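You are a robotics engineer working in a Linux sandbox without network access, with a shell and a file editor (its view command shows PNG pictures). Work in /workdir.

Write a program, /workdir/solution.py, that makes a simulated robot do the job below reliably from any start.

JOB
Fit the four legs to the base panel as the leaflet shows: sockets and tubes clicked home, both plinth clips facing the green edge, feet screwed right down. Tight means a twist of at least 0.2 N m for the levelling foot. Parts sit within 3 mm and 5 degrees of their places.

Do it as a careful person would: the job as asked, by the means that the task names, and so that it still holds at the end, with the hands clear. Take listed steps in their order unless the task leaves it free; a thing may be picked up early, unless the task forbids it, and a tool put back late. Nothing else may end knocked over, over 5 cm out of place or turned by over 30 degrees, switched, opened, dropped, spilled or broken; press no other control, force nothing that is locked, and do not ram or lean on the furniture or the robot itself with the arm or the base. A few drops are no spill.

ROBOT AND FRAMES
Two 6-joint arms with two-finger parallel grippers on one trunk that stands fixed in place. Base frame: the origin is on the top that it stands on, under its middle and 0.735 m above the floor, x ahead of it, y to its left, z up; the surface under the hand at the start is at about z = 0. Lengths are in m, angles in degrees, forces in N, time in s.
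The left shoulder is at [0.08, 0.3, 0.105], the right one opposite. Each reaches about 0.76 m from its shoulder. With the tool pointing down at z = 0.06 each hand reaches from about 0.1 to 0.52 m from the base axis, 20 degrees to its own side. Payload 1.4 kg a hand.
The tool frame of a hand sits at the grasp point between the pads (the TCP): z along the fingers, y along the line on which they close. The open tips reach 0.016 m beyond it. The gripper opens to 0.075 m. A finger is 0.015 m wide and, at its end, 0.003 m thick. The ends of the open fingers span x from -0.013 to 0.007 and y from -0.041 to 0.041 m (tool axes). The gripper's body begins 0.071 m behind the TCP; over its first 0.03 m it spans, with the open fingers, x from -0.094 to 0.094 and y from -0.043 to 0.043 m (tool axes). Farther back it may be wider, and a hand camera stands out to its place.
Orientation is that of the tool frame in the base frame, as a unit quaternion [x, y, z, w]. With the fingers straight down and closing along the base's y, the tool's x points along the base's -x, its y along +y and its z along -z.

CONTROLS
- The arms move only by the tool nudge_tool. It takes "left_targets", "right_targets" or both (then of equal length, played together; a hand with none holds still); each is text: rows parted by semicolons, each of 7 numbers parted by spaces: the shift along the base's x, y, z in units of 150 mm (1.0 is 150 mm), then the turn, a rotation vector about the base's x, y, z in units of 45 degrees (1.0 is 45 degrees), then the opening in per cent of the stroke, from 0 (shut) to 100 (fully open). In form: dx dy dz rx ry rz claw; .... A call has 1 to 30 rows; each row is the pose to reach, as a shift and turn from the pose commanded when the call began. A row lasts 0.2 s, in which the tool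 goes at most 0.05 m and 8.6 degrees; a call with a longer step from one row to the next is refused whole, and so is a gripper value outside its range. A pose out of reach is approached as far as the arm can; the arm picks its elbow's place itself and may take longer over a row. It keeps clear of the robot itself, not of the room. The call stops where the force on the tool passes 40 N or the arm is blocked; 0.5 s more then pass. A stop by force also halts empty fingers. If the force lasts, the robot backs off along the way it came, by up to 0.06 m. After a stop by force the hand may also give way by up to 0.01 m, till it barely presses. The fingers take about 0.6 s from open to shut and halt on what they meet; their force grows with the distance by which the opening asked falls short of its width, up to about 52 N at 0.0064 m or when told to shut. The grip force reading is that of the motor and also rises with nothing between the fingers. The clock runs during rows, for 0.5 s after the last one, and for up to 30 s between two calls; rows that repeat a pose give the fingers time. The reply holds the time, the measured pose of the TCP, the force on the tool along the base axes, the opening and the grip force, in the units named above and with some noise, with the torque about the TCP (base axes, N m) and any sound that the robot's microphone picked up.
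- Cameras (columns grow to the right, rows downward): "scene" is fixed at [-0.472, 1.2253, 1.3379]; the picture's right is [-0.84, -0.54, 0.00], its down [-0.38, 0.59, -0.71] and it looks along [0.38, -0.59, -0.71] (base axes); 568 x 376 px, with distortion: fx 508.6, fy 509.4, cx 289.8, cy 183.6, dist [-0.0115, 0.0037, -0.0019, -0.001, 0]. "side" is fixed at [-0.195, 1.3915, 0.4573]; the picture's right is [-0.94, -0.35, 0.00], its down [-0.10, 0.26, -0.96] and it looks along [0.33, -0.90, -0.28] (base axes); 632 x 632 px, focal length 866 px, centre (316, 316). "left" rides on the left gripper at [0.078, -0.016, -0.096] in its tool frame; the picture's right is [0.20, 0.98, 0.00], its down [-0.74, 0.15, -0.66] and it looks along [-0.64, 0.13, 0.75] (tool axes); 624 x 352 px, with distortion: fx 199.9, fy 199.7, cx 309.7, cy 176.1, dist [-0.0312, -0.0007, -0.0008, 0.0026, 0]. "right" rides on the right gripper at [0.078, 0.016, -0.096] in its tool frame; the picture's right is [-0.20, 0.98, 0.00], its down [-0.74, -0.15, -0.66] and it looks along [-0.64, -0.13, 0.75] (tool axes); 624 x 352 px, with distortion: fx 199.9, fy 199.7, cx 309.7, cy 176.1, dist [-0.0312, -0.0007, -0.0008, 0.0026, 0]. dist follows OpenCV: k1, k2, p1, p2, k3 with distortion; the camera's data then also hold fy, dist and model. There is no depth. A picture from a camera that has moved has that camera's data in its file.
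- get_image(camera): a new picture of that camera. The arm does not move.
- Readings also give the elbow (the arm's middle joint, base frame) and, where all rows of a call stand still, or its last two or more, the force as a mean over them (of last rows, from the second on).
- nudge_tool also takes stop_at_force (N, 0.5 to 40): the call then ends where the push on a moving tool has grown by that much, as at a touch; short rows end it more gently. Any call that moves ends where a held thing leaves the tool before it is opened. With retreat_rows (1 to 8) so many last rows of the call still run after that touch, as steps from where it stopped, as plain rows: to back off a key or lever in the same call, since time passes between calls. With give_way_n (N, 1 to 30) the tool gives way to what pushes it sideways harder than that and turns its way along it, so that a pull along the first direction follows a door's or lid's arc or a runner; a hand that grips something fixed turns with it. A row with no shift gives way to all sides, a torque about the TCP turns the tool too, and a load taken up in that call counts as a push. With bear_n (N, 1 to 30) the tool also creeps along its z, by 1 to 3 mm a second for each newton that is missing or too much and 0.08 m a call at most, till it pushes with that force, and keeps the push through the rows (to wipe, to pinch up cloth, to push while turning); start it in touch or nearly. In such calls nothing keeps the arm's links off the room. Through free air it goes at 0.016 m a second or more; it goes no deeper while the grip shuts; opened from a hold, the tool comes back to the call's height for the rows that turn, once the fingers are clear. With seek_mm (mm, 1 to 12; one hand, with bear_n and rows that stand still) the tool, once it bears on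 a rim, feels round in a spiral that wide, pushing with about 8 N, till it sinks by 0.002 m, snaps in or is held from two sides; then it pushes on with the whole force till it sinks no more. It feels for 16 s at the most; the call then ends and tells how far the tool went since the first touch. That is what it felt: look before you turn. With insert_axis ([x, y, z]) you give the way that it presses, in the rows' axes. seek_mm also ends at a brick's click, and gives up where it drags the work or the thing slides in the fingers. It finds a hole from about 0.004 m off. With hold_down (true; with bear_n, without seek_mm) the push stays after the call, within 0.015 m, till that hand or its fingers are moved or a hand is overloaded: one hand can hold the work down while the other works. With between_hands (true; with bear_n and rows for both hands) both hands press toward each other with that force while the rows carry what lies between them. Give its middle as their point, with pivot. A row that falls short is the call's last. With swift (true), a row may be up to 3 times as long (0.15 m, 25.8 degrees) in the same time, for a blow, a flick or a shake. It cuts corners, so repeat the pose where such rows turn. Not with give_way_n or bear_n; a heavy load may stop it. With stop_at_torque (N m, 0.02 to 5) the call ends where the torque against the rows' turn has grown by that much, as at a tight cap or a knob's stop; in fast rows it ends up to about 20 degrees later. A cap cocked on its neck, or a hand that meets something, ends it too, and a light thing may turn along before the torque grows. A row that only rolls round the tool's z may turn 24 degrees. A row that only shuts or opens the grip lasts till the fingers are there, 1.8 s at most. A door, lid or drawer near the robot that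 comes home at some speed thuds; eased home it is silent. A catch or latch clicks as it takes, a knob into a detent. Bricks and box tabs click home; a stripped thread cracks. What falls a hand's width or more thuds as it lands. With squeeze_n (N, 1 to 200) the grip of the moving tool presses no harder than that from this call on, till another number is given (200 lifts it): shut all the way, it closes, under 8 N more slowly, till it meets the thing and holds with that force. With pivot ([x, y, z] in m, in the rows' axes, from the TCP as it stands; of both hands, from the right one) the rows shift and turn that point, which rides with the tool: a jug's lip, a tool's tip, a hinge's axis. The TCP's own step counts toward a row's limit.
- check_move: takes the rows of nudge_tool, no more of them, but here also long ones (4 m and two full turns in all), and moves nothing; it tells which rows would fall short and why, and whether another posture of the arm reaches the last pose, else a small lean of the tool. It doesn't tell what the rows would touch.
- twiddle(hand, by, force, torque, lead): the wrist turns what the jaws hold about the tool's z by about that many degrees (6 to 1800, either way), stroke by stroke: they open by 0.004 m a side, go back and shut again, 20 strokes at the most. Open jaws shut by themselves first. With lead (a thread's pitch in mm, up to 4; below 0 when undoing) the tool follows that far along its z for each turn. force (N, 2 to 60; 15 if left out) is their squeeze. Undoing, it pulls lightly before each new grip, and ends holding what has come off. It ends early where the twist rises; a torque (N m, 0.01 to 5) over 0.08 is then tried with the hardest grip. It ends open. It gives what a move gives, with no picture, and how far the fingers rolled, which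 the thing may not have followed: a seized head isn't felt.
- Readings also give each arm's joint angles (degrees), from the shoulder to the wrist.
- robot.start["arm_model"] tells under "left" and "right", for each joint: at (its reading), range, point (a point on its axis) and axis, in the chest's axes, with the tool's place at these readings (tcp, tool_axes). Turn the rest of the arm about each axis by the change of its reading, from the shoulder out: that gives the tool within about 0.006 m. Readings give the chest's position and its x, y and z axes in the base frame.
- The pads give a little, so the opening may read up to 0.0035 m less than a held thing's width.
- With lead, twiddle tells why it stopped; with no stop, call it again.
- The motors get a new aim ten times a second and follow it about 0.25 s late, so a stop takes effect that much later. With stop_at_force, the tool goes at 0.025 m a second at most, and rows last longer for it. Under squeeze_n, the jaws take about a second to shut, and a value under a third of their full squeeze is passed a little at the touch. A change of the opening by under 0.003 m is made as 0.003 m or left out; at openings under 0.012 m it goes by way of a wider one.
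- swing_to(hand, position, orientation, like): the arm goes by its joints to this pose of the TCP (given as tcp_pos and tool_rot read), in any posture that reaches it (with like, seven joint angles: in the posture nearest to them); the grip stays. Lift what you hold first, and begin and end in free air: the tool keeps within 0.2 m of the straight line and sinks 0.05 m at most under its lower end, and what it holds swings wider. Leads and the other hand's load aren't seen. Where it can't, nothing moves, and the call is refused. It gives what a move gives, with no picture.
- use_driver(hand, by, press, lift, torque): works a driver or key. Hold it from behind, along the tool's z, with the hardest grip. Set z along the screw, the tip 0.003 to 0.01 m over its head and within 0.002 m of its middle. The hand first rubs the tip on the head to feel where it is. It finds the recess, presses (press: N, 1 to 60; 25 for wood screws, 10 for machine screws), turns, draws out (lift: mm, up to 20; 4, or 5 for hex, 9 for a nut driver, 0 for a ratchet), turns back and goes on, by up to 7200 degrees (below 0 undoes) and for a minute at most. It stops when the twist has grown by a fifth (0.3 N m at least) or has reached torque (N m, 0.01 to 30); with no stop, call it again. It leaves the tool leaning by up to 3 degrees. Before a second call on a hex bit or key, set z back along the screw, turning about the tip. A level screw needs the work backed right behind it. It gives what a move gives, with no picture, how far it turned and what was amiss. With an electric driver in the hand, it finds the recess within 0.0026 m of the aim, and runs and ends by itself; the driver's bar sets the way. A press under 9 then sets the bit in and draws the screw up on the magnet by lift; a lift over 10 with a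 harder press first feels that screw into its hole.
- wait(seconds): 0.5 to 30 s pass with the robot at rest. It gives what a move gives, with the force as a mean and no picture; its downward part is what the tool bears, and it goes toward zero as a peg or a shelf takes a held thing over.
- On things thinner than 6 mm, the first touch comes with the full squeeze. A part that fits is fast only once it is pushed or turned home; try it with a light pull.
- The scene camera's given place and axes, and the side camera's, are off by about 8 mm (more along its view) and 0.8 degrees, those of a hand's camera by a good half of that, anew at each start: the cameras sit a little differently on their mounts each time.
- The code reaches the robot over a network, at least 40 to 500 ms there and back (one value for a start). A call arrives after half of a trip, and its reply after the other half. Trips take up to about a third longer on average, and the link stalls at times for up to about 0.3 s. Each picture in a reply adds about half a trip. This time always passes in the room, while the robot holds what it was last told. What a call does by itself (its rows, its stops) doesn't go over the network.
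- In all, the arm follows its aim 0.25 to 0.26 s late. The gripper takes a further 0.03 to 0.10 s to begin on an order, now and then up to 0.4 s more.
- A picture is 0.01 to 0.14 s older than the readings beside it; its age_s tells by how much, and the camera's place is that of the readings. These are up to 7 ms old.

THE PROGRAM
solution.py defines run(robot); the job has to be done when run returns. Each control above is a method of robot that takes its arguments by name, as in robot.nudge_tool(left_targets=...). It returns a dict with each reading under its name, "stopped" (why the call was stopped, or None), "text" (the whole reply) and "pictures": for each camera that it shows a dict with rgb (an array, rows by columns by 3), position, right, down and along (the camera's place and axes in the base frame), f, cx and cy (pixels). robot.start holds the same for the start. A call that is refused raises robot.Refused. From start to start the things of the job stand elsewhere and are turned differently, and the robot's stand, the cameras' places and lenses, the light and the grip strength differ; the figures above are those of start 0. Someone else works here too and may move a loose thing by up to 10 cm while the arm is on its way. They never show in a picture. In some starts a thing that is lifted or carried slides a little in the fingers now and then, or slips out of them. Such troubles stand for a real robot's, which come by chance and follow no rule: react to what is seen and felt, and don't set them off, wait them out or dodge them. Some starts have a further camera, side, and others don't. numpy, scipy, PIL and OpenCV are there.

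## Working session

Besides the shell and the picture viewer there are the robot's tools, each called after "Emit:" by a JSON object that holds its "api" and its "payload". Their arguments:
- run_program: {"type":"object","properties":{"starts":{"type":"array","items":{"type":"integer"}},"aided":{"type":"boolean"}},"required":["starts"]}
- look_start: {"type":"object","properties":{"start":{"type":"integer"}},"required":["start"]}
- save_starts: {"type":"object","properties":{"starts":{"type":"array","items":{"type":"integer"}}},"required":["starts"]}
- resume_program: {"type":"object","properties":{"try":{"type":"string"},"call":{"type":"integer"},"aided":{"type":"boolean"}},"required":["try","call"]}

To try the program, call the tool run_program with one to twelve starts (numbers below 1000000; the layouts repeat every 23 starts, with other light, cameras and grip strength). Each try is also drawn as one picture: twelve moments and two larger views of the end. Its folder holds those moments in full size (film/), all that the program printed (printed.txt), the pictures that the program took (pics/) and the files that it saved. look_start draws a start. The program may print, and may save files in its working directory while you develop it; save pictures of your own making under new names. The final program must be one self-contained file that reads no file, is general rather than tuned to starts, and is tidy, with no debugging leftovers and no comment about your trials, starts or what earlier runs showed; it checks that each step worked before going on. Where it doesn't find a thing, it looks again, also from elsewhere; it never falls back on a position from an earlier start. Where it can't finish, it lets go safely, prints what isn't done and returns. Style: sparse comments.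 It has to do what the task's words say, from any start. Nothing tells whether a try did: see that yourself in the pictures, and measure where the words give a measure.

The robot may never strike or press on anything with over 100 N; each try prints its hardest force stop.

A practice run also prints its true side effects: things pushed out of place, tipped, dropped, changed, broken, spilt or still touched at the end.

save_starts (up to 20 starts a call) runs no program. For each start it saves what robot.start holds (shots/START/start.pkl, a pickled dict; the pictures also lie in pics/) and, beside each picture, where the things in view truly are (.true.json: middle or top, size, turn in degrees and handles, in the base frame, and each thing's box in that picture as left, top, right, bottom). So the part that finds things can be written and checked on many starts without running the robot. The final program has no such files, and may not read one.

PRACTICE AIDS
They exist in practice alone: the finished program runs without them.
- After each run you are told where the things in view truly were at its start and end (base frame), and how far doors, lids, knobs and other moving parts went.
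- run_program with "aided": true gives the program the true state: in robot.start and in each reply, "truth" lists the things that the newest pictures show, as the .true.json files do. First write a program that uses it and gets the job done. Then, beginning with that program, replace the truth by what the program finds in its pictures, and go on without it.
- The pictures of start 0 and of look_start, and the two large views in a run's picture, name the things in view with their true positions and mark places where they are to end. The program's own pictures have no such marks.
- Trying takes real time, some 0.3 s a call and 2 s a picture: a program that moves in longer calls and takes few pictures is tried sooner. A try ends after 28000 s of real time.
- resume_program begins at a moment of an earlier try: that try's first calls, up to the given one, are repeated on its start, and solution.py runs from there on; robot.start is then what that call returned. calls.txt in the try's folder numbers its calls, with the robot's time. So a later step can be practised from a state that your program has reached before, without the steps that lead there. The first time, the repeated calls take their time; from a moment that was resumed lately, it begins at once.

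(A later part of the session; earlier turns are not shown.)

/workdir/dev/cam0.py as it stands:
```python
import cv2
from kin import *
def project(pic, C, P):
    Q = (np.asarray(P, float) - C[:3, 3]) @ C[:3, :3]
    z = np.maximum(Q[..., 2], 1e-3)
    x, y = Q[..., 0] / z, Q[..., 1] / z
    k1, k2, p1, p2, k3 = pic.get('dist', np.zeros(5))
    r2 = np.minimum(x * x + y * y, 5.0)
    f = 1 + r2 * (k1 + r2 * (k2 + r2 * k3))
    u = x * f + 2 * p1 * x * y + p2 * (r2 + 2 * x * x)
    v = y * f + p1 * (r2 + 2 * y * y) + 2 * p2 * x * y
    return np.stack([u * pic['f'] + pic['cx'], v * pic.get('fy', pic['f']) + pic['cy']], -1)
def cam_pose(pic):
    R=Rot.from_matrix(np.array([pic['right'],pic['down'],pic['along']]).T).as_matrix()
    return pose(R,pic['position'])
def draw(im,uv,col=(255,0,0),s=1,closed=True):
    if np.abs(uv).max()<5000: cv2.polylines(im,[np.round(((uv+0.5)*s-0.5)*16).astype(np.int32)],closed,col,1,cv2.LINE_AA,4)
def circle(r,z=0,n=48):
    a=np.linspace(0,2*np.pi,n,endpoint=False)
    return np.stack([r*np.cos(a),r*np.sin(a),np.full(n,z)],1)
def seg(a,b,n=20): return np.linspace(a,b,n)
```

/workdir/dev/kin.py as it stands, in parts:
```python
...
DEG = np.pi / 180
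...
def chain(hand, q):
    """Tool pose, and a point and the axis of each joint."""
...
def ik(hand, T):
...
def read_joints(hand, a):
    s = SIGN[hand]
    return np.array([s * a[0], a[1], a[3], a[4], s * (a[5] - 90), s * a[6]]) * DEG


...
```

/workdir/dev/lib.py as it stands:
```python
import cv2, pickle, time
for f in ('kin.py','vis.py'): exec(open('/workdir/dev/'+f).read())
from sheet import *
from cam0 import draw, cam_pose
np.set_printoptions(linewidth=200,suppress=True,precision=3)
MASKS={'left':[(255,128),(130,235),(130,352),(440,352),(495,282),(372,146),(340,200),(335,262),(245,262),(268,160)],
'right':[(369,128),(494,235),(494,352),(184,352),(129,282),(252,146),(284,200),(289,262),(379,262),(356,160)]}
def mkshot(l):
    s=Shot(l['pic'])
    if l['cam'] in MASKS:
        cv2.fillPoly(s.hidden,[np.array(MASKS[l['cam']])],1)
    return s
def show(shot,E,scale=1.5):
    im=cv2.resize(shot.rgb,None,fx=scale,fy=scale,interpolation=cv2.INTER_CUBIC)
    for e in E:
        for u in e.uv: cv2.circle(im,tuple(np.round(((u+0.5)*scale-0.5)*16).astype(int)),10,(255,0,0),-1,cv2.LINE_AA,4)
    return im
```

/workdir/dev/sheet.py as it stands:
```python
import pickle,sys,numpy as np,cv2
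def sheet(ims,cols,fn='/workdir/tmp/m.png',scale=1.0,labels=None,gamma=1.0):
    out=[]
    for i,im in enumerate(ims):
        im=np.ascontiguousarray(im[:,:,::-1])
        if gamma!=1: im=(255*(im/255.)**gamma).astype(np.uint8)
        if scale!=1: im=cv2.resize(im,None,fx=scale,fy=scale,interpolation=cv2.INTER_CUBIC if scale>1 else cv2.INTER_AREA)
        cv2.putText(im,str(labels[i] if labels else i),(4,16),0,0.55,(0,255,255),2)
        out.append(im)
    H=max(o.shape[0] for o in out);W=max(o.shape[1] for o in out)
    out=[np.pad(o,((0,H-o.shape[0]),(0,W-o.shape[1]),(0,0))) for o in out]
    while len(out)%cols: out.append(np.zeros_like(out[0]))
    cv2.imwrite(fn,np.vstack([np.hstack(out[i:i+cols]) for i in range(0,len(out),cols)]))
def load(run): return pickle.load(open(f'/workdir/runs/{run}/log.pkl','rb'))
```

```bash
cd /workdir/dev; python3 - <<'E' | sed 's/  */ /g'
from lib import *
np.set_printoptions(precision=1)
L=load('007_start13')
prev=None;A={};
for l in L[3:]:
    if l['kind'] in('pic','band'): continue
    h=l['hand'];r=l['r'];q=read_joints(h,r[h+'_joint angles']);qc=ik(h,l['cmd'])
    if l['kind'] in('sof','bear'): print(l['kind'],[x for x in r['text'].split('\n') if not x.startswith(('left_','right_','chest','time','left joints','right joints'))]);continue
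    if l['cmd'][2,3]>0.1 and l['kind']=='nudge': continue
    T,pt,ax=chain(h,q);J=np.vstack([np.cross(ax,T[:3,3]-pt).T,ax.T])
    tau=J.T@np.r_[r[h+'_force'],r[h+'_torque']]
    print(l['kind'][:2],h[0],r['time'],(l['cmd'][2,3]*1000).round(),'dp',(r[h+'_tcp_pos']-l['cmd'][:3,3])*1000,'dq',(q-qc)/DEG,'F',np.array(r[h+'_force']),'tau',tau.round(1))
E
```

```text
nu l 6.3 50.0 dp [-4.2 -0.4 8.1] dq [-0.3 -0.9 -0.7 1.7 0.5 0.3] F [0.6 0. 0.5] tau [ 0.1 -0.1 -0.2 -0.1 -0.1 -0. ]
wa l 7.4 50.0 dp [ 0.2 -3.2 7. ] dq [-0.3 -0.9 -0.7 0.5 0.5 0.3] F [0. 0.3 1.1] tau [ 0.1 -0.3 -0.1 0.1 -0. 0. ]
nu l 9.0 40.0 dp [-0.1 -3.4 7.4] dq [-0.3 -1.1 -0.4 0.4 0.5 0.2] F [-0.6 -0.6 0.3] tau [-0.3 -0.1 0. 0.1 0.1 -0. ]
nu l 10.7 32.0 dp [ 0. -3.4 7.6] dq [-0.3 -1.1 -0.4 0.4 0.5 0.2] F [-0.4 -0.3 1.1] tau [-0.1 -0.3 -0.1 0.1 0.1 -0. ]
nu l 12.3 24.0 dp [-0.7 -3.2 11.4] dq [-0.3 -1.4 -0.7 1.2 0.5 0.2] F [-0.5 -1.7 6. ] tau [-0.6 -1.9 -1.4 0.1 0.3 -0. ]
nu l 13.9 16.0 dp [-0.7 -3.3 19.1] dq [-0.4 -2. -1.8 2.7 0.5 0.2] F [ 1.3 -1.5 11.3] tau [-0.2 -3.5 -2.8 0.1 0.1 0. ]
nu l 15.6 8.0 dp [-0.9 -3.3 26.9] dq [-0.4 -2.8 -2.5 4.1 0.5 0.1] F [ 0.3 -2.7 16.3] tau [-0.7 -5. -3.7 0.3 0.4 -0. ]
nu l 17.2 0.0 dp [-1.1 -3.4 34.5] dq [-0.4 -3.8 -3. 5.2 0.5 0.1] F [ 0.5 -1.5 20.3] tau [-0.4 -6.2 -4.4 0.6 0.2 0. ]
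nu l 18.8 -8.0 dp [-1.3 -3.6 42. ] dq [-0.4 -4.8 -3.5 6.4 0.6 0.1] F [ 0. -1.8 24.8] tau [-0.5 -7.5 -5.3 0.8 0.3 -0. ]
nu l 20.5 -16.0 dp [-2.5 -2.8 48.7] dq [-0.4 -5.7 -3.8 7.7 0.6 0.1] F [-0.3 -0.1 27.7] tau [-0.1 -8.2 -5.4 1.2 0. 0. ]
nu l 22.1 -24.0 dp [-3.1 -2.3 55.4] dq [-0.4 -6.4 -4.4 9.2 0.6 0. ] F [-1.1 -1. 30.4] tau [-0.5 -9. -5.8 1.4 0.3 -0.1]
nu l 23.8 -32.0 dp [-3.6 -2.3 61. ] dq [-0.4 -6.9 -4.9 10.5 0.6 0. ] F [-0.3 -0.6 34.2] tau [ -0.3 -10.1 -6.7 1.5 0.1 0. ]
nu l 27.0 60.0 dp [-3.4 -0.4 -5.4] dq [-0.2 0.2 1. -0.6 0.6 0.3] F [ 0.1 0. -0.8] tau [ 0. 0.2 0.1 -0.1 0. -0. ]
wa l 28.1 60.0 dp [-3.3 -0.4 -5.2] dq [-0.2 0.2 1. -0.6 0.6 0.3] F [-1.4 0.5 -1.1] tau [-0.2 0.4 0.6 0.3 0.1 0. ]
nu l 30.7 0.0 dp [-1. -2.6 35.7] dq [-0.3 -3.2 -4.1 6.6 0.6 0.2] F [-0.8 0.3 -1. ] tau [-0.1 0.4 0.5 0.2 0. -0. ]
sof ["stopped in row 5 (left hand): the force on the tool changed by as much as was asked; the commanded pose now lies on the row's line, as far along as the tool got"]
wa l 31.8 0.0 dp [-1.4 -2.1 36.1] dq [-0.2 -3.2 -4.1 6.8 0.6 0.2] F [-1. -0.2 0. ] tau [-0.2 0. 0.2 0.2 0.1 -0. ]
wa l 32.9 0.0 dp [-1.3 -2.1 36.1] dq [-0.2 -3.2 -4.2 6.8 0.6 0.2] F [-1.9 1.1 -0.2] tau [-0.1 0.3 0.8 0.6 0. -0. ]
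nu l 34.2 56.0 dp [-1.1 1.3 -6.7] dq [ 0.1 1. 0.4 -0.3 0. 0.1] F [-0.8 0.4 -0.6] tau [-0. 0.2 0.4 0.2 0. -0. ]
wa l 35.3 56.0 dp [-1.1 1.3 -6.6] dq [ 0.1 1. 0.3 -0.3 0. 0.1] F [-0.9 0.3 -0.4] tau [-0.1 0.2 0.3 0.2 0. -0. ]
sw l 36.1 42.0 dp [-1.6 -1.5 3.4] dq [-0.2 -0.2 -0.5 0.8 0.6 0.2] F [ 0.3 -0.4 0.3] tau [-0. -0.1 -0.2 -0.1 0. -0. ]
wa l 37.3 42.0 dp [ 0.2 -2.3 3.3] dq [-0.2 -0.2 -0.5 0.4 0.6 0.2] F [ 0.7 -0.7 1.3] tau [-0.1 -0.5 -0.6 -0.2 0. -0. ]
nu l 41.1 42.0 dp [-1.5 -2.3 -7.7] dq [-0.3 -0.8 2.7 -3.3 0.6 0.1] F [ 1. -1.3 20.7] tau [-0.2 -6.3 -4.5 0.6 0.1 0. ]
bear []
wa l 42.4 42.0 dp [-1.5 -2.3 -7.7] dq [-0.3 -0.8 2.7 -3.3 0.6 0.1] F [ 1.1 -1.1 20.5] tau [-0.1 -6.2 -4.5 0.5 0. -0. ]
wa l 43.6 42.0 dp [-1.5 -2.3 -7.7] dq [-0.2 -0.8 2.7 -3.3 0.6 0.1] F [ 0.7 -1.1 19.7] tau [-0.2 -6. -4.3 0.6 0.1 0. ]
nu l 44.8 64.0 dp [ -0.1 0.7 -28.9] dq [ 0. 1.5 4.6 -6.1 -0.1 0. ] F [-2.2 -0.5 2.6] tau [-0.5 -0.7 -0.1 0.5 0.2 -0.1]
wa l 46.0 64.0 dp [ -0.1 0.7 -28.9] dq [ 0. 1.6 4.6 -6. -0.1 0. ] F [-2.3 0.3 1.6] tau [-0.4 -0.3 0.3 0.6 0.2 -0. ]
sw l 47.0 130.0 dp [ 6.9 -6. -7.1] dq [ 0. 0.3 0.8 -2.8 0.6 0.5] F [ 0.3 0.1 -1. ] tau [ 0.1 0.3 0.1 -0.1 -0. 0. ]
wa l 48.1 130.0 dp [-0.7 -0.9 -5.3] dq [ 0. 0.3 0.8 -0.6 0.6 0.5] F [ 0.1 0.8 -1.5] tau [ 0.2 0.4 0.4 0. -0.1 0. ]
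nu l 50.6 50.0 dp [-8.2 2. 3.8] dq [-0.5 -0.6 -0.7 3.1 -0.2 0.1] F [ 0.4 0.6 -0.2] tau [ 0.3 0.1 0.1 0. -0.1 0. ]
wa l 51.8 50.0 dp [-0.7 -1.8 6.8] dq [-0.4 -0.6 -0.7 1. -0.2 0.1] F [-0.1 -0.8 1.2] tau [-0.3 -0.5 -0.5 -0.2 0.1 -0.1]
nu l 53.4 40.0 dp [ 0.6 -2.6 9.1] dq [-0.4 -0.8 -0.9 1. -0.2 -0. ] F [0. 0.6 1. ] tau [ 0.2 -0.3 -0.2 0. -0.1 0. ]
nu l 55.0 32.0 dp [-0.1 -2.3 8.5] dq [-0.4 -0.9 -0.6 0.9 -0.2 -0. ] F [0.6 0.1 1.3] tau [ 0.2 -0.5 -0.5 -0.2 -0.1 -0. ]
nu l 56.7 24.0 dp [ 0. -2.5 12.6] dq [-0.4 -1.4 -1. 1.6 -0.2 -0. ] F [-2.2 -0.4 6.7] tau [-0.6 -2.4 -1.5 -0.1 0.2 -0. ]
nu l 58.3 16.0 dp [ 2.9 -4.1 20.2] dq [-0.4 -2. -1.6 2. -0.2 -0. ] F [-2.3 1.6 8.9] tau [ 0.1 -3.2 -1.9 -0. -0. 0. ]
nu l 59.9 8.0 dp [ 5.1 -5.5 28.2] dq [-0.4 -2.9 -2. 2.2 -0.2 -0. ] F [-4.2 1.4 12.2] tau [-0.3 -4.5 -2.5 -0. 0.1 -0. ]
nu l 61.6 0.0 dp [ 9.2 -7.9 35.5] dq [-0.5 -3.8 -2.2 1.8 -0.2 -0.1] F [-4.5 2.3 14.7] tau [-0.1 -5.5 -3.1 -0.2 0. -0. ]
nu l 63.2 -8.0 dp [ 14.3 -10.5 43. ] dq [-0.5 -4.4 -2.4 0.9 -0.2 -0.1] F [-5.9 1.6 15.3] tau [-0.6 -5.7 -3.1 -0.2 0.2 -0.1]
nu l 64.8 -16.0 dp [ 20.6 -14.3 50.8] dq [-0.5 -5. -2.9 0.1 -0.2 -0.1] F [-6.8 3. 17.8] tau [-0.3 -6.8 -3.6 -0.3 0.1 -0. ]
nu l 66.5 -24.0 dp [ 26.9 -18. 58.3] dq [-0.5 -5.6 -3. -1.2 -0.2 -0.1] F [-8.3 3.2 19.2] tau [-0.6 -7.5 -3.7 -0.4 0.2 -0. ]
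nu l 68.1 -32.0 dp [ 34.2 -22.4 65.7] dq [-0.5 -5.9 -3.3 -2.6 -0.2 -0.1] F [-7.8 1.9 19.5] tau [-1. -7.8 -4.3 -0.8 0.3 -0.1]
nu l 69.8 -40.0 dp [ 41.1 -26.3 73.1] dq [-0.5 -6.3 -3.6 -3.7 -0.2 -0.1] F [-8.9 4. 21.3] tau [-0.4 -8.6 -4.4 -0.8 0.1 -0. ]
nu l 71.4 -48.0 dp [ 61.6 -37.8 79.8] dq [ -0.5 -5. -3.5 -10.8 -0.2 -0.2] F [-0.5 -0.8 12.5] tau [-0.5 -5.9 -4.7 -2. 0.1 0. ]
nu l 73.5 -56.0 dp [ 72.2 -42.9 91.8] dq [ -0.5 -5.3 -4. -13.3 -0.4 -0.2] F [0.4 0.3 0.5] tau [ 0.2 -0.2 -0.2 -0.1 -0.1 0. ]
nu l 77.2 60.0 dp [ 69.1 -40.1 71.8] dq [ -0.3 -0.2 -6.7 -13.2 -0.2 -0. ] F [ 0.1 0. -2.1] tau [0. 1. 0.8 0.3 0. 0. ]
wa l 78.3 60.0 dp [ 69. -40.1 71.9] dq [ -0.3 -0.2 -6.7 -13.2 -0.2 -0. ] F [-0.1 0.3 -0.7] tau [ 0.1 0.3 0.3 0.1 -0. 0.1]
nu l 81.3 0.0 dp [ 68.8 -40.4 96.6] dq [ -0.4 -4.4 -6.5 -10.9 -0.3 -0.1] F [-0.4 -0.8 1.2] tau [-0.4 -0.5 -0.5 -0.2 0.1 -0. ]
sof ['stops so far: 1']
wa l 82.5 0.0 dp [ 69.3 -40.7 96.5] dq [ -0.4 -4.4 -6.3 -11.4 -0.3 -0.1] F [-0.4 0.5 1. ] tau [ 0.1 -0.4 -0.2 -0. -0. 0. ]
wa l 83.6 0.0 dp [ 69.2 -40.7 96.4] dq [ -0.4 -4.4 -6.3 -11.4 -0.3 -0.1] F [-0.2 0.1 1.2] tau [-0. -0.6 -0.4 -0.1 -0. 0. ]
wa l 86.0 116.0 dp [ -2.1 1.2 -18.1] dq [-0. 1.2 2. -2. -0.1 0. ] F [-1.3 0.4 -0.4] tau [-0.2 0.2 0.5 0.3 0.1 -0. ]
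sw l 86.9 42.0 dp [10.6 -7.6 9.6] dq [-0.3 -0.5 -0.3 -2.8 -0.1 -0. ] F [0.1 0.6 0. ] tau [ 0.3 -0.1 -0. -0. -0.1 0. ]
wa l 88.0 42.0 dp [ 5.3 -4.5 6.7] dq [-0.2 -0.5 -0.2 -1.3 -0.1 -0. ] F [-0.4 0.1 0. ] tau [-0. 0. 0.1 0.1 -0. 0. ]
nu l 91.9 42.0 dp [ 27.3 -17.5 -6.7] dq [-0.3 4.6 -3.1 -5.2 -0. -0. ] F [-7.6 3.5 15.5] tau [-0.3 -5.9 -2.4 0.5 0.1 -0. ]
bear ['stops so far: 1']
wa l 93.2 42.0 dp [ 28.9 -18.3 -6.6] dq [-0.3 4.7 -3.1 -5.7 -0. -0. ] F [-6. 2.5 14.9] tau [-0.3 -5.8 -2.8 0.1 0.1 -0. ]
wa l 94.3 42.0 dp [ 29.1 -18.3 -6.6] dq [-0.3 4.7 -3.1 -5.7 -0. -0. ] F [-6.9 4.2 14.9] tau [ 0.2 -5.7 -2.3 0.4 -0.1 -0. ]
nu l 95.6 65.0 dp [ -0.2 0.4 -28.5] dq [ 0.1 2.5 2.9 -4.6 0. -0.1] F [-1.2 0.6 -0.1] tau [-0. 0.1 0.4 0.3 0. 0. ]
wa l 96.7 65.0 dp [ -0.4 0.6 -28.5] dq [ 0.1 2.6 2.8 -4.4 0. -0.1] F [-1.5 0.1 0.6] tau [-0.3 -0.2 0.2 0.2 0.1 -0. ]
sw l 97.7 130.0 dp [12.5 -7.2 7.6] dq [ 0. -0.4 0.2 -3.8 0.2 0.2] F [-0.8 0.4 1.7] tau [-0. -0.7 -0.4 0. 0. -0. ]
wa l 98.8 130.0 dp [ 2.3 -1.4 3.8] dq [ 0. -0.5 0.1 -0.9 0.2 0.2] F [-1. -0.1 -0.9] tau [-0.2 0.3 0.5 0.2 0.1 -0. ]
nu r 126.3 50.0 dp [-6.5 -1.3 6.8] dq [ 0.2 -1.2 -0. 1.8 -0.4 0.7] F [ 0.5 -1. 0.5] tau [-0.6 -0.2 -0.1 0. 0.2 -0. ]
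wa r 127.4 50.0 dp [-2.2 2.6 9.8] dq [ 0.2 -1.2 -0. 0.2 -0.4 0.7] F [-0.4 0.3 1.3] tau [ 0.3 -0.6 -0.4 -0.1 -0.1 0. ]
nu r 129.1 40.0 dp [-1.3 3.4 13.6] dq [ 0.2 -1.5 -0.2 0.2 -0.4 0.7] F [-0.1 -0.5 1.5] tau [-0.2 -0.7 -0.4 -0.1 0.1 0. ]
nu r 130.7 32.0 dp [-1. 3.9 13.2] dq [ 0.2 -1.4 -0.2 0.2 -0.4 0.7] F [0.1 0. 1.4] tau [-0.1 -0.7 -0.5 -0.1 -0. 0. ]
nu r 132.3 24.0 dp [-1. 3.7 12.9] dq [ 0.2 -1.5 -0.1 0.3 -0.4 0.7] F [-1.5 0.2 1. ] tau [ 0.6 -0.4 -0.1 0.1 -0.2 0.1]
nu r 134.0 16.0 dp [ 1.8 6.4 20.1] dq [ 0.2 -1.8 -0.7 0.1 -0.4 0.7] F [-0.5 0.2 2.2] tau [ 0.2 -1.1 -0.7 -0.2 -0.1 0. ]
nu r 135.6 8.0 dp [ 4.6 9.2 27.6] dq [ 0.2 -2.4 -0.9 -0.4 -0.4 0.7] F [-1.9 -0.9 4.1] tau [ 0.4 -1.9 -0.9 -0.1 -0.2 0. ]
nu r 137.2 0.0 dp [ 7.9 12.5 35. ] dq [ 0.2 -2.8 -1.3 -0.9 -0.4 0.7] F [-1.8 -0.6 6.5] tau [ 0.4 -3.2 -1.9 -0.5 -0.2 0.1]
nu r 138.9 -8.0 dp [15.2 19.3 42.5] dq [ 0.2 -2.8 -1.5 -3.3 -0.4 0.7] F [-0.7 -0.4 4.6] tau [ 0.1 -2.4 -1.6 -0.6 -0. 0. ]
nu r 140.5 -16.0 dp [19.6 23.6 50.1] dq [ 0.2 -3.1 -1.8 -4.4 -0.4 0.7] F [-0.3 0.3 5.3] tau [ 0.2 -2.8 -2.1 -0.8 -0.1 0.1]
nu r 142.1 -24.0 dp [23.4 27.2 57.3] dq [ 0.2 -3.5 -1.9 -5.4 -0.3 0.7] F [-0.1 0.1 6.2] tau [ 0.1 -3.4 -2.4 -1. -0.1 0. ]
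nu r 143.8 -32.0 dp [27. 30.9 64.6] dq [ 0.2 -3.9 -2.1 -6.3 -0.3 0.7] F [-0.4 0.3 9.6] tau [ 0.2 -4.7 -3.2 -1. -0. 0.1]
nu r 145.4 -40.0 dp [27.1 30.9 72.1] dq [ 0.2 -4.7 -2.6 -4.9 -0.3 0.7] F [-0.8 -1.3 13.5] tau [-0.3 -6.3 -3.9 -0.9 0.1 0.1]
nu r 147.1 -48.0 dp [27. 30.9 79.8] dq [ 0.3 -5.6 -3.1 -3.6 -0.3 0.7] F [-2.5 -2.8 17.3] tau [-0.2 -7.7 -4.2 -0.7 0.1 0.1]
nu r 148.7 -56.0 dp [27. 31. 87.3] dq [ 0.3 -6.5 -3.5 -2.3 -0.3 0.7] F [-4.7 -3.4 21.1] tau [ 0.3 -9. -4.5 -0.3 -0.1 0.2]
nu r 152.3 60.0 dp [ -3.8 -0.5 -17.9] dq [ 0.1 1.4 1.4 -1.3 -0.4 0.6] F [ 0.2 -0.2 -2. ] tau [-0.1 1. 0.7 0.2 0. -0. ]
wa r 153.5 60.0 dp [ -3.7 -0.5 -17.7] dq [ 0.1 1.4 1.4 -1.3 -0.4 0.6] F [ 0.3 1.7 -1. ] tau [ 0.5 0.4 -0.1 -0.2 -0.2 0.1]
nu r 156.1 0.0 dp [ 1.8 6.5 37.1] dq [ 0.2 -3. -3. 4. -0.4 0.7] F [-0.9 -0.7 -0.5] tau [ 0. 0.2 0.4 0.2 -0. 0. ]
sof ['stops so far: 1', "stopped in row 5 (right hand): the force on the tool changed by as much as was asked; the commanded pose now lies on the row's line, as far along as the tool got"]
wa r 157.2 0.0 dp [ 1.9 6.5 37.1] dq [ 0.2 -3. -3. 4. -0.4 0.7] F [-0.8 -0.2 -0.6] tau [ 0.2 0.3 0.4 0.2 -0.1 0. ]
wa r 158.3 0.0 dp [ 1.9 6.5 37.2] dq [ 0.2 -3. -3. 4. -0.4 0.7] F [-1.3 -0.2 -0.7] tau [ 0.4 0.4 0.5 0.2 -0.1 0. ]
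nu r 159.6 57.0 dp [ -3. -3.2 -15.1] dq [-0.1 1.2 0.8 -0.2 0. -0. ] F [ 0.4 0.3 -1.5] tau [-0. 0.7 0.4 0. 0. -0. ]
wa r 160.7 57.0 dp [ -3. -3.2 -15. ] dq [-0.1 1.2 0.8 -0.2 0. -0. ] F [-0.6 0.8 -1.3] tau [ 0.5 0.6 0.4 0.1 -0.1 -0. ]
sw r 161.5 42.0 dp [-1.3 2.7 -0.7] dq [ 0.1 0.2 -0.1 -0.2 -0.4 0.6] F [-0.3 -0.3 -0.4] tau [-0. 0.2 0.3 0.1 -0. 0. ]
wa r 162.8 42.0 dp [-1.2 2.6 -0.7] dq [ 0.1 0.2 -0.1 -0.2 -0.4 0.6] F [ 0.6 0.1 -0.9] tau [-0.2 0.4 0.2 -0. 0.1 0. ]
nu r 166.6 42.0 dp [41.6 44.3 -7.2] dq [ 0.2 10.4 -12.5 -3.5 -0.5 0.6] F [-4.8 -4.9 8.8] tau [-0.1 -4.5 -1.6 0.1 -0. -0. ]
bear ['stops so far: 1']
wa r 168.0 42.0 dp [50.9 53.2 -7.3] dq [ 0.2 11.5 -12.7 -7.3 -0.5 0.6] F [-1.9 -1.3 5.8] tau [ 0.3 -3.2 -1.7 -0.4 -0.1 -0. ]
wa r 169.1 42.0 dp [51. 53.2 -7.3] dq [ 0.2 11.5 -12.7 -7.3 -0.5 0.6] F [-1.5 -2.6 5.9] tau [-0.5 -3.2 -1.6 -0.4 0.1 -0. ]
nu r 170.3 65.0 dp [ -6.5 -6.6 -28.2] dq [-0.1 1.4 2.2 -0.5 -0. 0.1] F [-0.8 0.2 1.5] tau [ 0.4 -0.9 -0.5 -0.2 -0.1 0.1]
wa r 171.4 65.0 dp [ -6.6 -6.7 -28.2] dq [-0.1 1.4 2.2 -0.4 -0. 0.1] F [-0.8 -1. 2. ] tau [-0.1 -1.1 -0.5 -0.1 0. -0. ]
sw r 172.4 130.0 dp [5.6 8.2 8.1] dq [-0. -0.3 0.2 -3. -0.6 0.4] F [-0.6 -1.6 0.9] tau [-0.4 -0.5 -0.1 0.2 0.1 -0. ]
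wa r 173.6 130.0 dp [0.2 2.6 4.4] dq [-0. -0.4 0.1 -0.6 -0.5 0.4] F [-1.2 -1.1 -0.8] tau [ 0. 0.3 0.6 0.4 -0. 0. ]
nu r 180.5 96.0 dp [ 5.4 3. 17.1] dq [-0.4 -1.4 -0.5 -1. -0.7 -0.8] F [ 0.7 -0.4 1.2] tau [-0.4 -0.6 -0.5 -0.2 0.1 -0. ]
```

```bash
cd /workdir && ls dev tmp runs && cat dev/kin.py dev/mot0.py
```

```text
dev:
cam0.py
cover.py
exp1.py
exp2.py
exp3.py
fit1.pkl
fit1.py
fit2.pkl
fit2.py
fit3.py
fit4.py
fit5.py
kin.py
lib.py
mot0.py
sheet.py
vis.py

runs:
002_start1
004_start0
005_start0
005_start14
005_start3
006_start13
006_start17
006_start3
007_start13
007_start3

tmp:
lay.py
m.png
m0.png
m1.png
m2.png
m3.png
mont.py
mont2.py
import numpy as np
from scipy.spatial.transform import Rotation as Rot

DEG = np.pi / 180
UPPER, FORE, FORE_SET, WRIST = 0.264, 0.25224, 13.76 * DEG, 0.074
TCP_IN_WRIST = np.array([0.044, 0.0, 0.1663])
SIGN = {'left': -1.0, 'right': 1.0}
LOW = np.array([-145, -88, 2, -88, -88, -118]) * DEG
HIGH = np.array([145, 118, 175, 88, 88, 118]) * DEG


def rx(a):
    c, s = np.cos(a), np.sin(a)
    return np.array([[1, 0, 0], [0, c, -s], [0, s, c]])


def ry(a):
    c, s = np.cos(a), np.sin(a)
    return np.array([[c, 0, s], [0, 1, 0], [-s, 0, c]])


def rz(a):
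    c, s = np.cos(a), np.sin(a)
    return np.array([[c, -s, 0], [s, c, 0], [0, 0, 1]])


def pose(R, p):
    T = np.eye(4)
    T[:3, :3], T[:3, 3] = R, p
    return T


def inv(T):
    return pose(T[:3, :3].T, -T[:3, :3].T @ T[:3, 3])


def arm_base(hand):
    return np.array([0.06, -0.3 * SIGN[hand], 0.105])


def chain(hand, q):
    """Tool pose, and a point and the axis of each joint."""
    R1 = rz(q[0])
    b = arm_base(hand)
    s = b + 0.02 * R1[:, 0]
    e = s + UPPER * (R1 @ ry(q[1]))[:, 2]
    w = e + FORE * (R1 @ ry(q[1] + q[2] - FORE_SET))[:, 2]
    R4 = R1 @ ry(q[1] + q[2] + q[3])
    c = w + WRIST * R4[:, 2]
    R = R4 @ rx(q[4]) @ rz(q[5])
    y = R1[:, 1]
    return pose(R, c + R @ TCP_IN_WRIST), np.array([b, s, e, w, c, c]), np.array([[0, 0, 1], y, y, y, R4[:, 0], R[:, 2]])


def fk(hand, q):
    return chain(hand, q)[0]


def ik(hand, T):
    R = T[:3, :3]
    c = T[:3, 3] - R @ TCP_IN_WRIST - arm_base(hand)
    q0 = np.arctan2(c[1], c[0])
    M = rz(-q0) @ R
    pitch = np.arctan2(M[0, 2], M[2, 2]) % (2 * np.pi)
    q4 = -np.arcsin(np.clip(M[1, 2], -1, 1))
    q5 = np.arctan2(M[1, 0], M[1, 1])
    r = np.hypot(c[0], c[1]) - 0.02 - WRIST * np.sin(pitch)
    z = c[2] - WRIST * np.cos(pitch)
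    k = (r * r + z * z - UPPER ** 2 - FORE ** 2) / (2 * UPPER * FORE)
    if abs(k) > 1:
        return None
    bend = np.arccos(k)
    q1 = np.arctan2(r, z) - np.arctan2(FORE * np.sin(bend), UPPER + FORE * np.cos(bend))
    q2 = bend + FORE_SET
    return np.array([q0, q1, q2, pitch - q1 - q2, q4, q5])


def margin(q):
    return -1.0 if q is None else min((q - LOW).min(), (HIGH - q).min(), q[2] - FORE_SET - 10 * DEG)


def read_joints(hand, a):
    s = SIGN[hand]
    return np.array([s * a[0], a[1], a[3], a[4], s * (a[5] - 90), s * a[6]]) * DEG


def tool_rot(azimuth, tilt):
    """Fingers down, leaning by tilt so that they point toward azimuth; the camera is behind them."""
    return rz(azimuth) @ ry(np.pi - tilt)

import pickle, time
LOG = []


class Arm:
    def __init__(self, robot, hand):
        self.robot, self.hand = robot, hand
        self.r = robot.start
        self.grip = 100
        self.cmd = self.T
        
    @property
    def T(self):
        return pose(Rot.from_quat(self.r[self.hand + '_tool_rot']).as_matrix(), self.r[self.hand + '_tcp_pos'])

    @property
    def q(self):
        return read_joints(self.hand, self.r[self.hand + '_joint angles'])

    def log(self, kind, r, **kw):
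        LOG.append(dict(kind=kind, hand=self.hand, cmd=self.cmd.copy(), r={k: v for k, v in r.items() if k != 'pictures'}, **kw))

    def swing(self, T):
        self.r = self.robot.swing_to(hand=self.hand, position=list(T[:3, 3]), orientation=list(Rot.from_matrix(T[:3, :3]).as_quat()))
        self.cmd = T
        self.log('swing', self.r)

    def play(self, poses, **kw):
        for i in range(0, len(poses), 30):
            part = poses[i:i + 30]
            rows = [[*((T[:3, 3] - self.cmd[:3, 3]) / 0.15), *(Rot.from_matrix(T[:3, :3] @ self.cmd[:3, :3].T).as_rotvec(degrees=True) / 45), self.grip] for T in part]
            self.r = self.robot.nudge_tool(**{self.hand + '_targets': '; '.join(' '.join('%.5f' % v for v in r) for r in rows)}, **kw)
            self.cmd = part[-1]
            self.log('nudge', self.r)
            if self.r['stopped'] or 'reach' in self.r['text']:
                print('!!', self.r['stopped'], [l for l in self.r['text'].split('\n') if 'reach' in l])
                return False
        return True

    def joints(self, q1, hold=0):
        q0 = ik(self.hand, self.cmd)
        n = 1
        while True:
            P = [fk(self.hand, q0 + (q1 - q0) * k / n) for k in range(n + 1)]
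            if all(np.linalg.norm(a[:3, 3] - b[:3, 3]) < 0.045 and Rot.from_matrix(a[:3, :3] @ b[:3, :3].T).magnitude() < 8 * DEG for a, b in zip(P, P[1:])):
                break
            n += 1
        return self.play(P[1:] + [P[-1]] * hold)

    def line(self, T1, step=0.04, hold=0, **kw):
        T0 = self.cmd
        rv = Rot.from_matrix(T1[:3, :3] @ T0[:3, :3].T).as_rotvec()
        n = int(max(1, np.ceil(np.linalg.norm(T1[:3, 3] - T0[:3, 3]) / step), np.ceil(np.linalg.norm(rv) / (8 * DEG))))
        P = [pose(Rot.from_rotvec(rv * k / n).as_matrix() @ T0[:3, :3], T0[:3, 3] + (T1[:3, 3] - T0[:3, 3]) * k / n) for k in range(1, n + 1)]
        return self.play(P + [T1] * hold, **kw)

    def wait(self, s=0.5):
        self.r = self.robot.wait(seconds=s)
        self.log('wait', self.r)

    def look(self, cam=None, tag=''):
        r = self.robot.get_image(camera=cam or self.hand)
        p = r['pictures'][cam or self.hand]
        self.log('pic', self.r, pic=p, truth=r.get('truth'), tag=tag, cam=cam or self.hand)
        return p


def save():
    pickle.dump(LOG, open('log.pkl', 'wb'))
```

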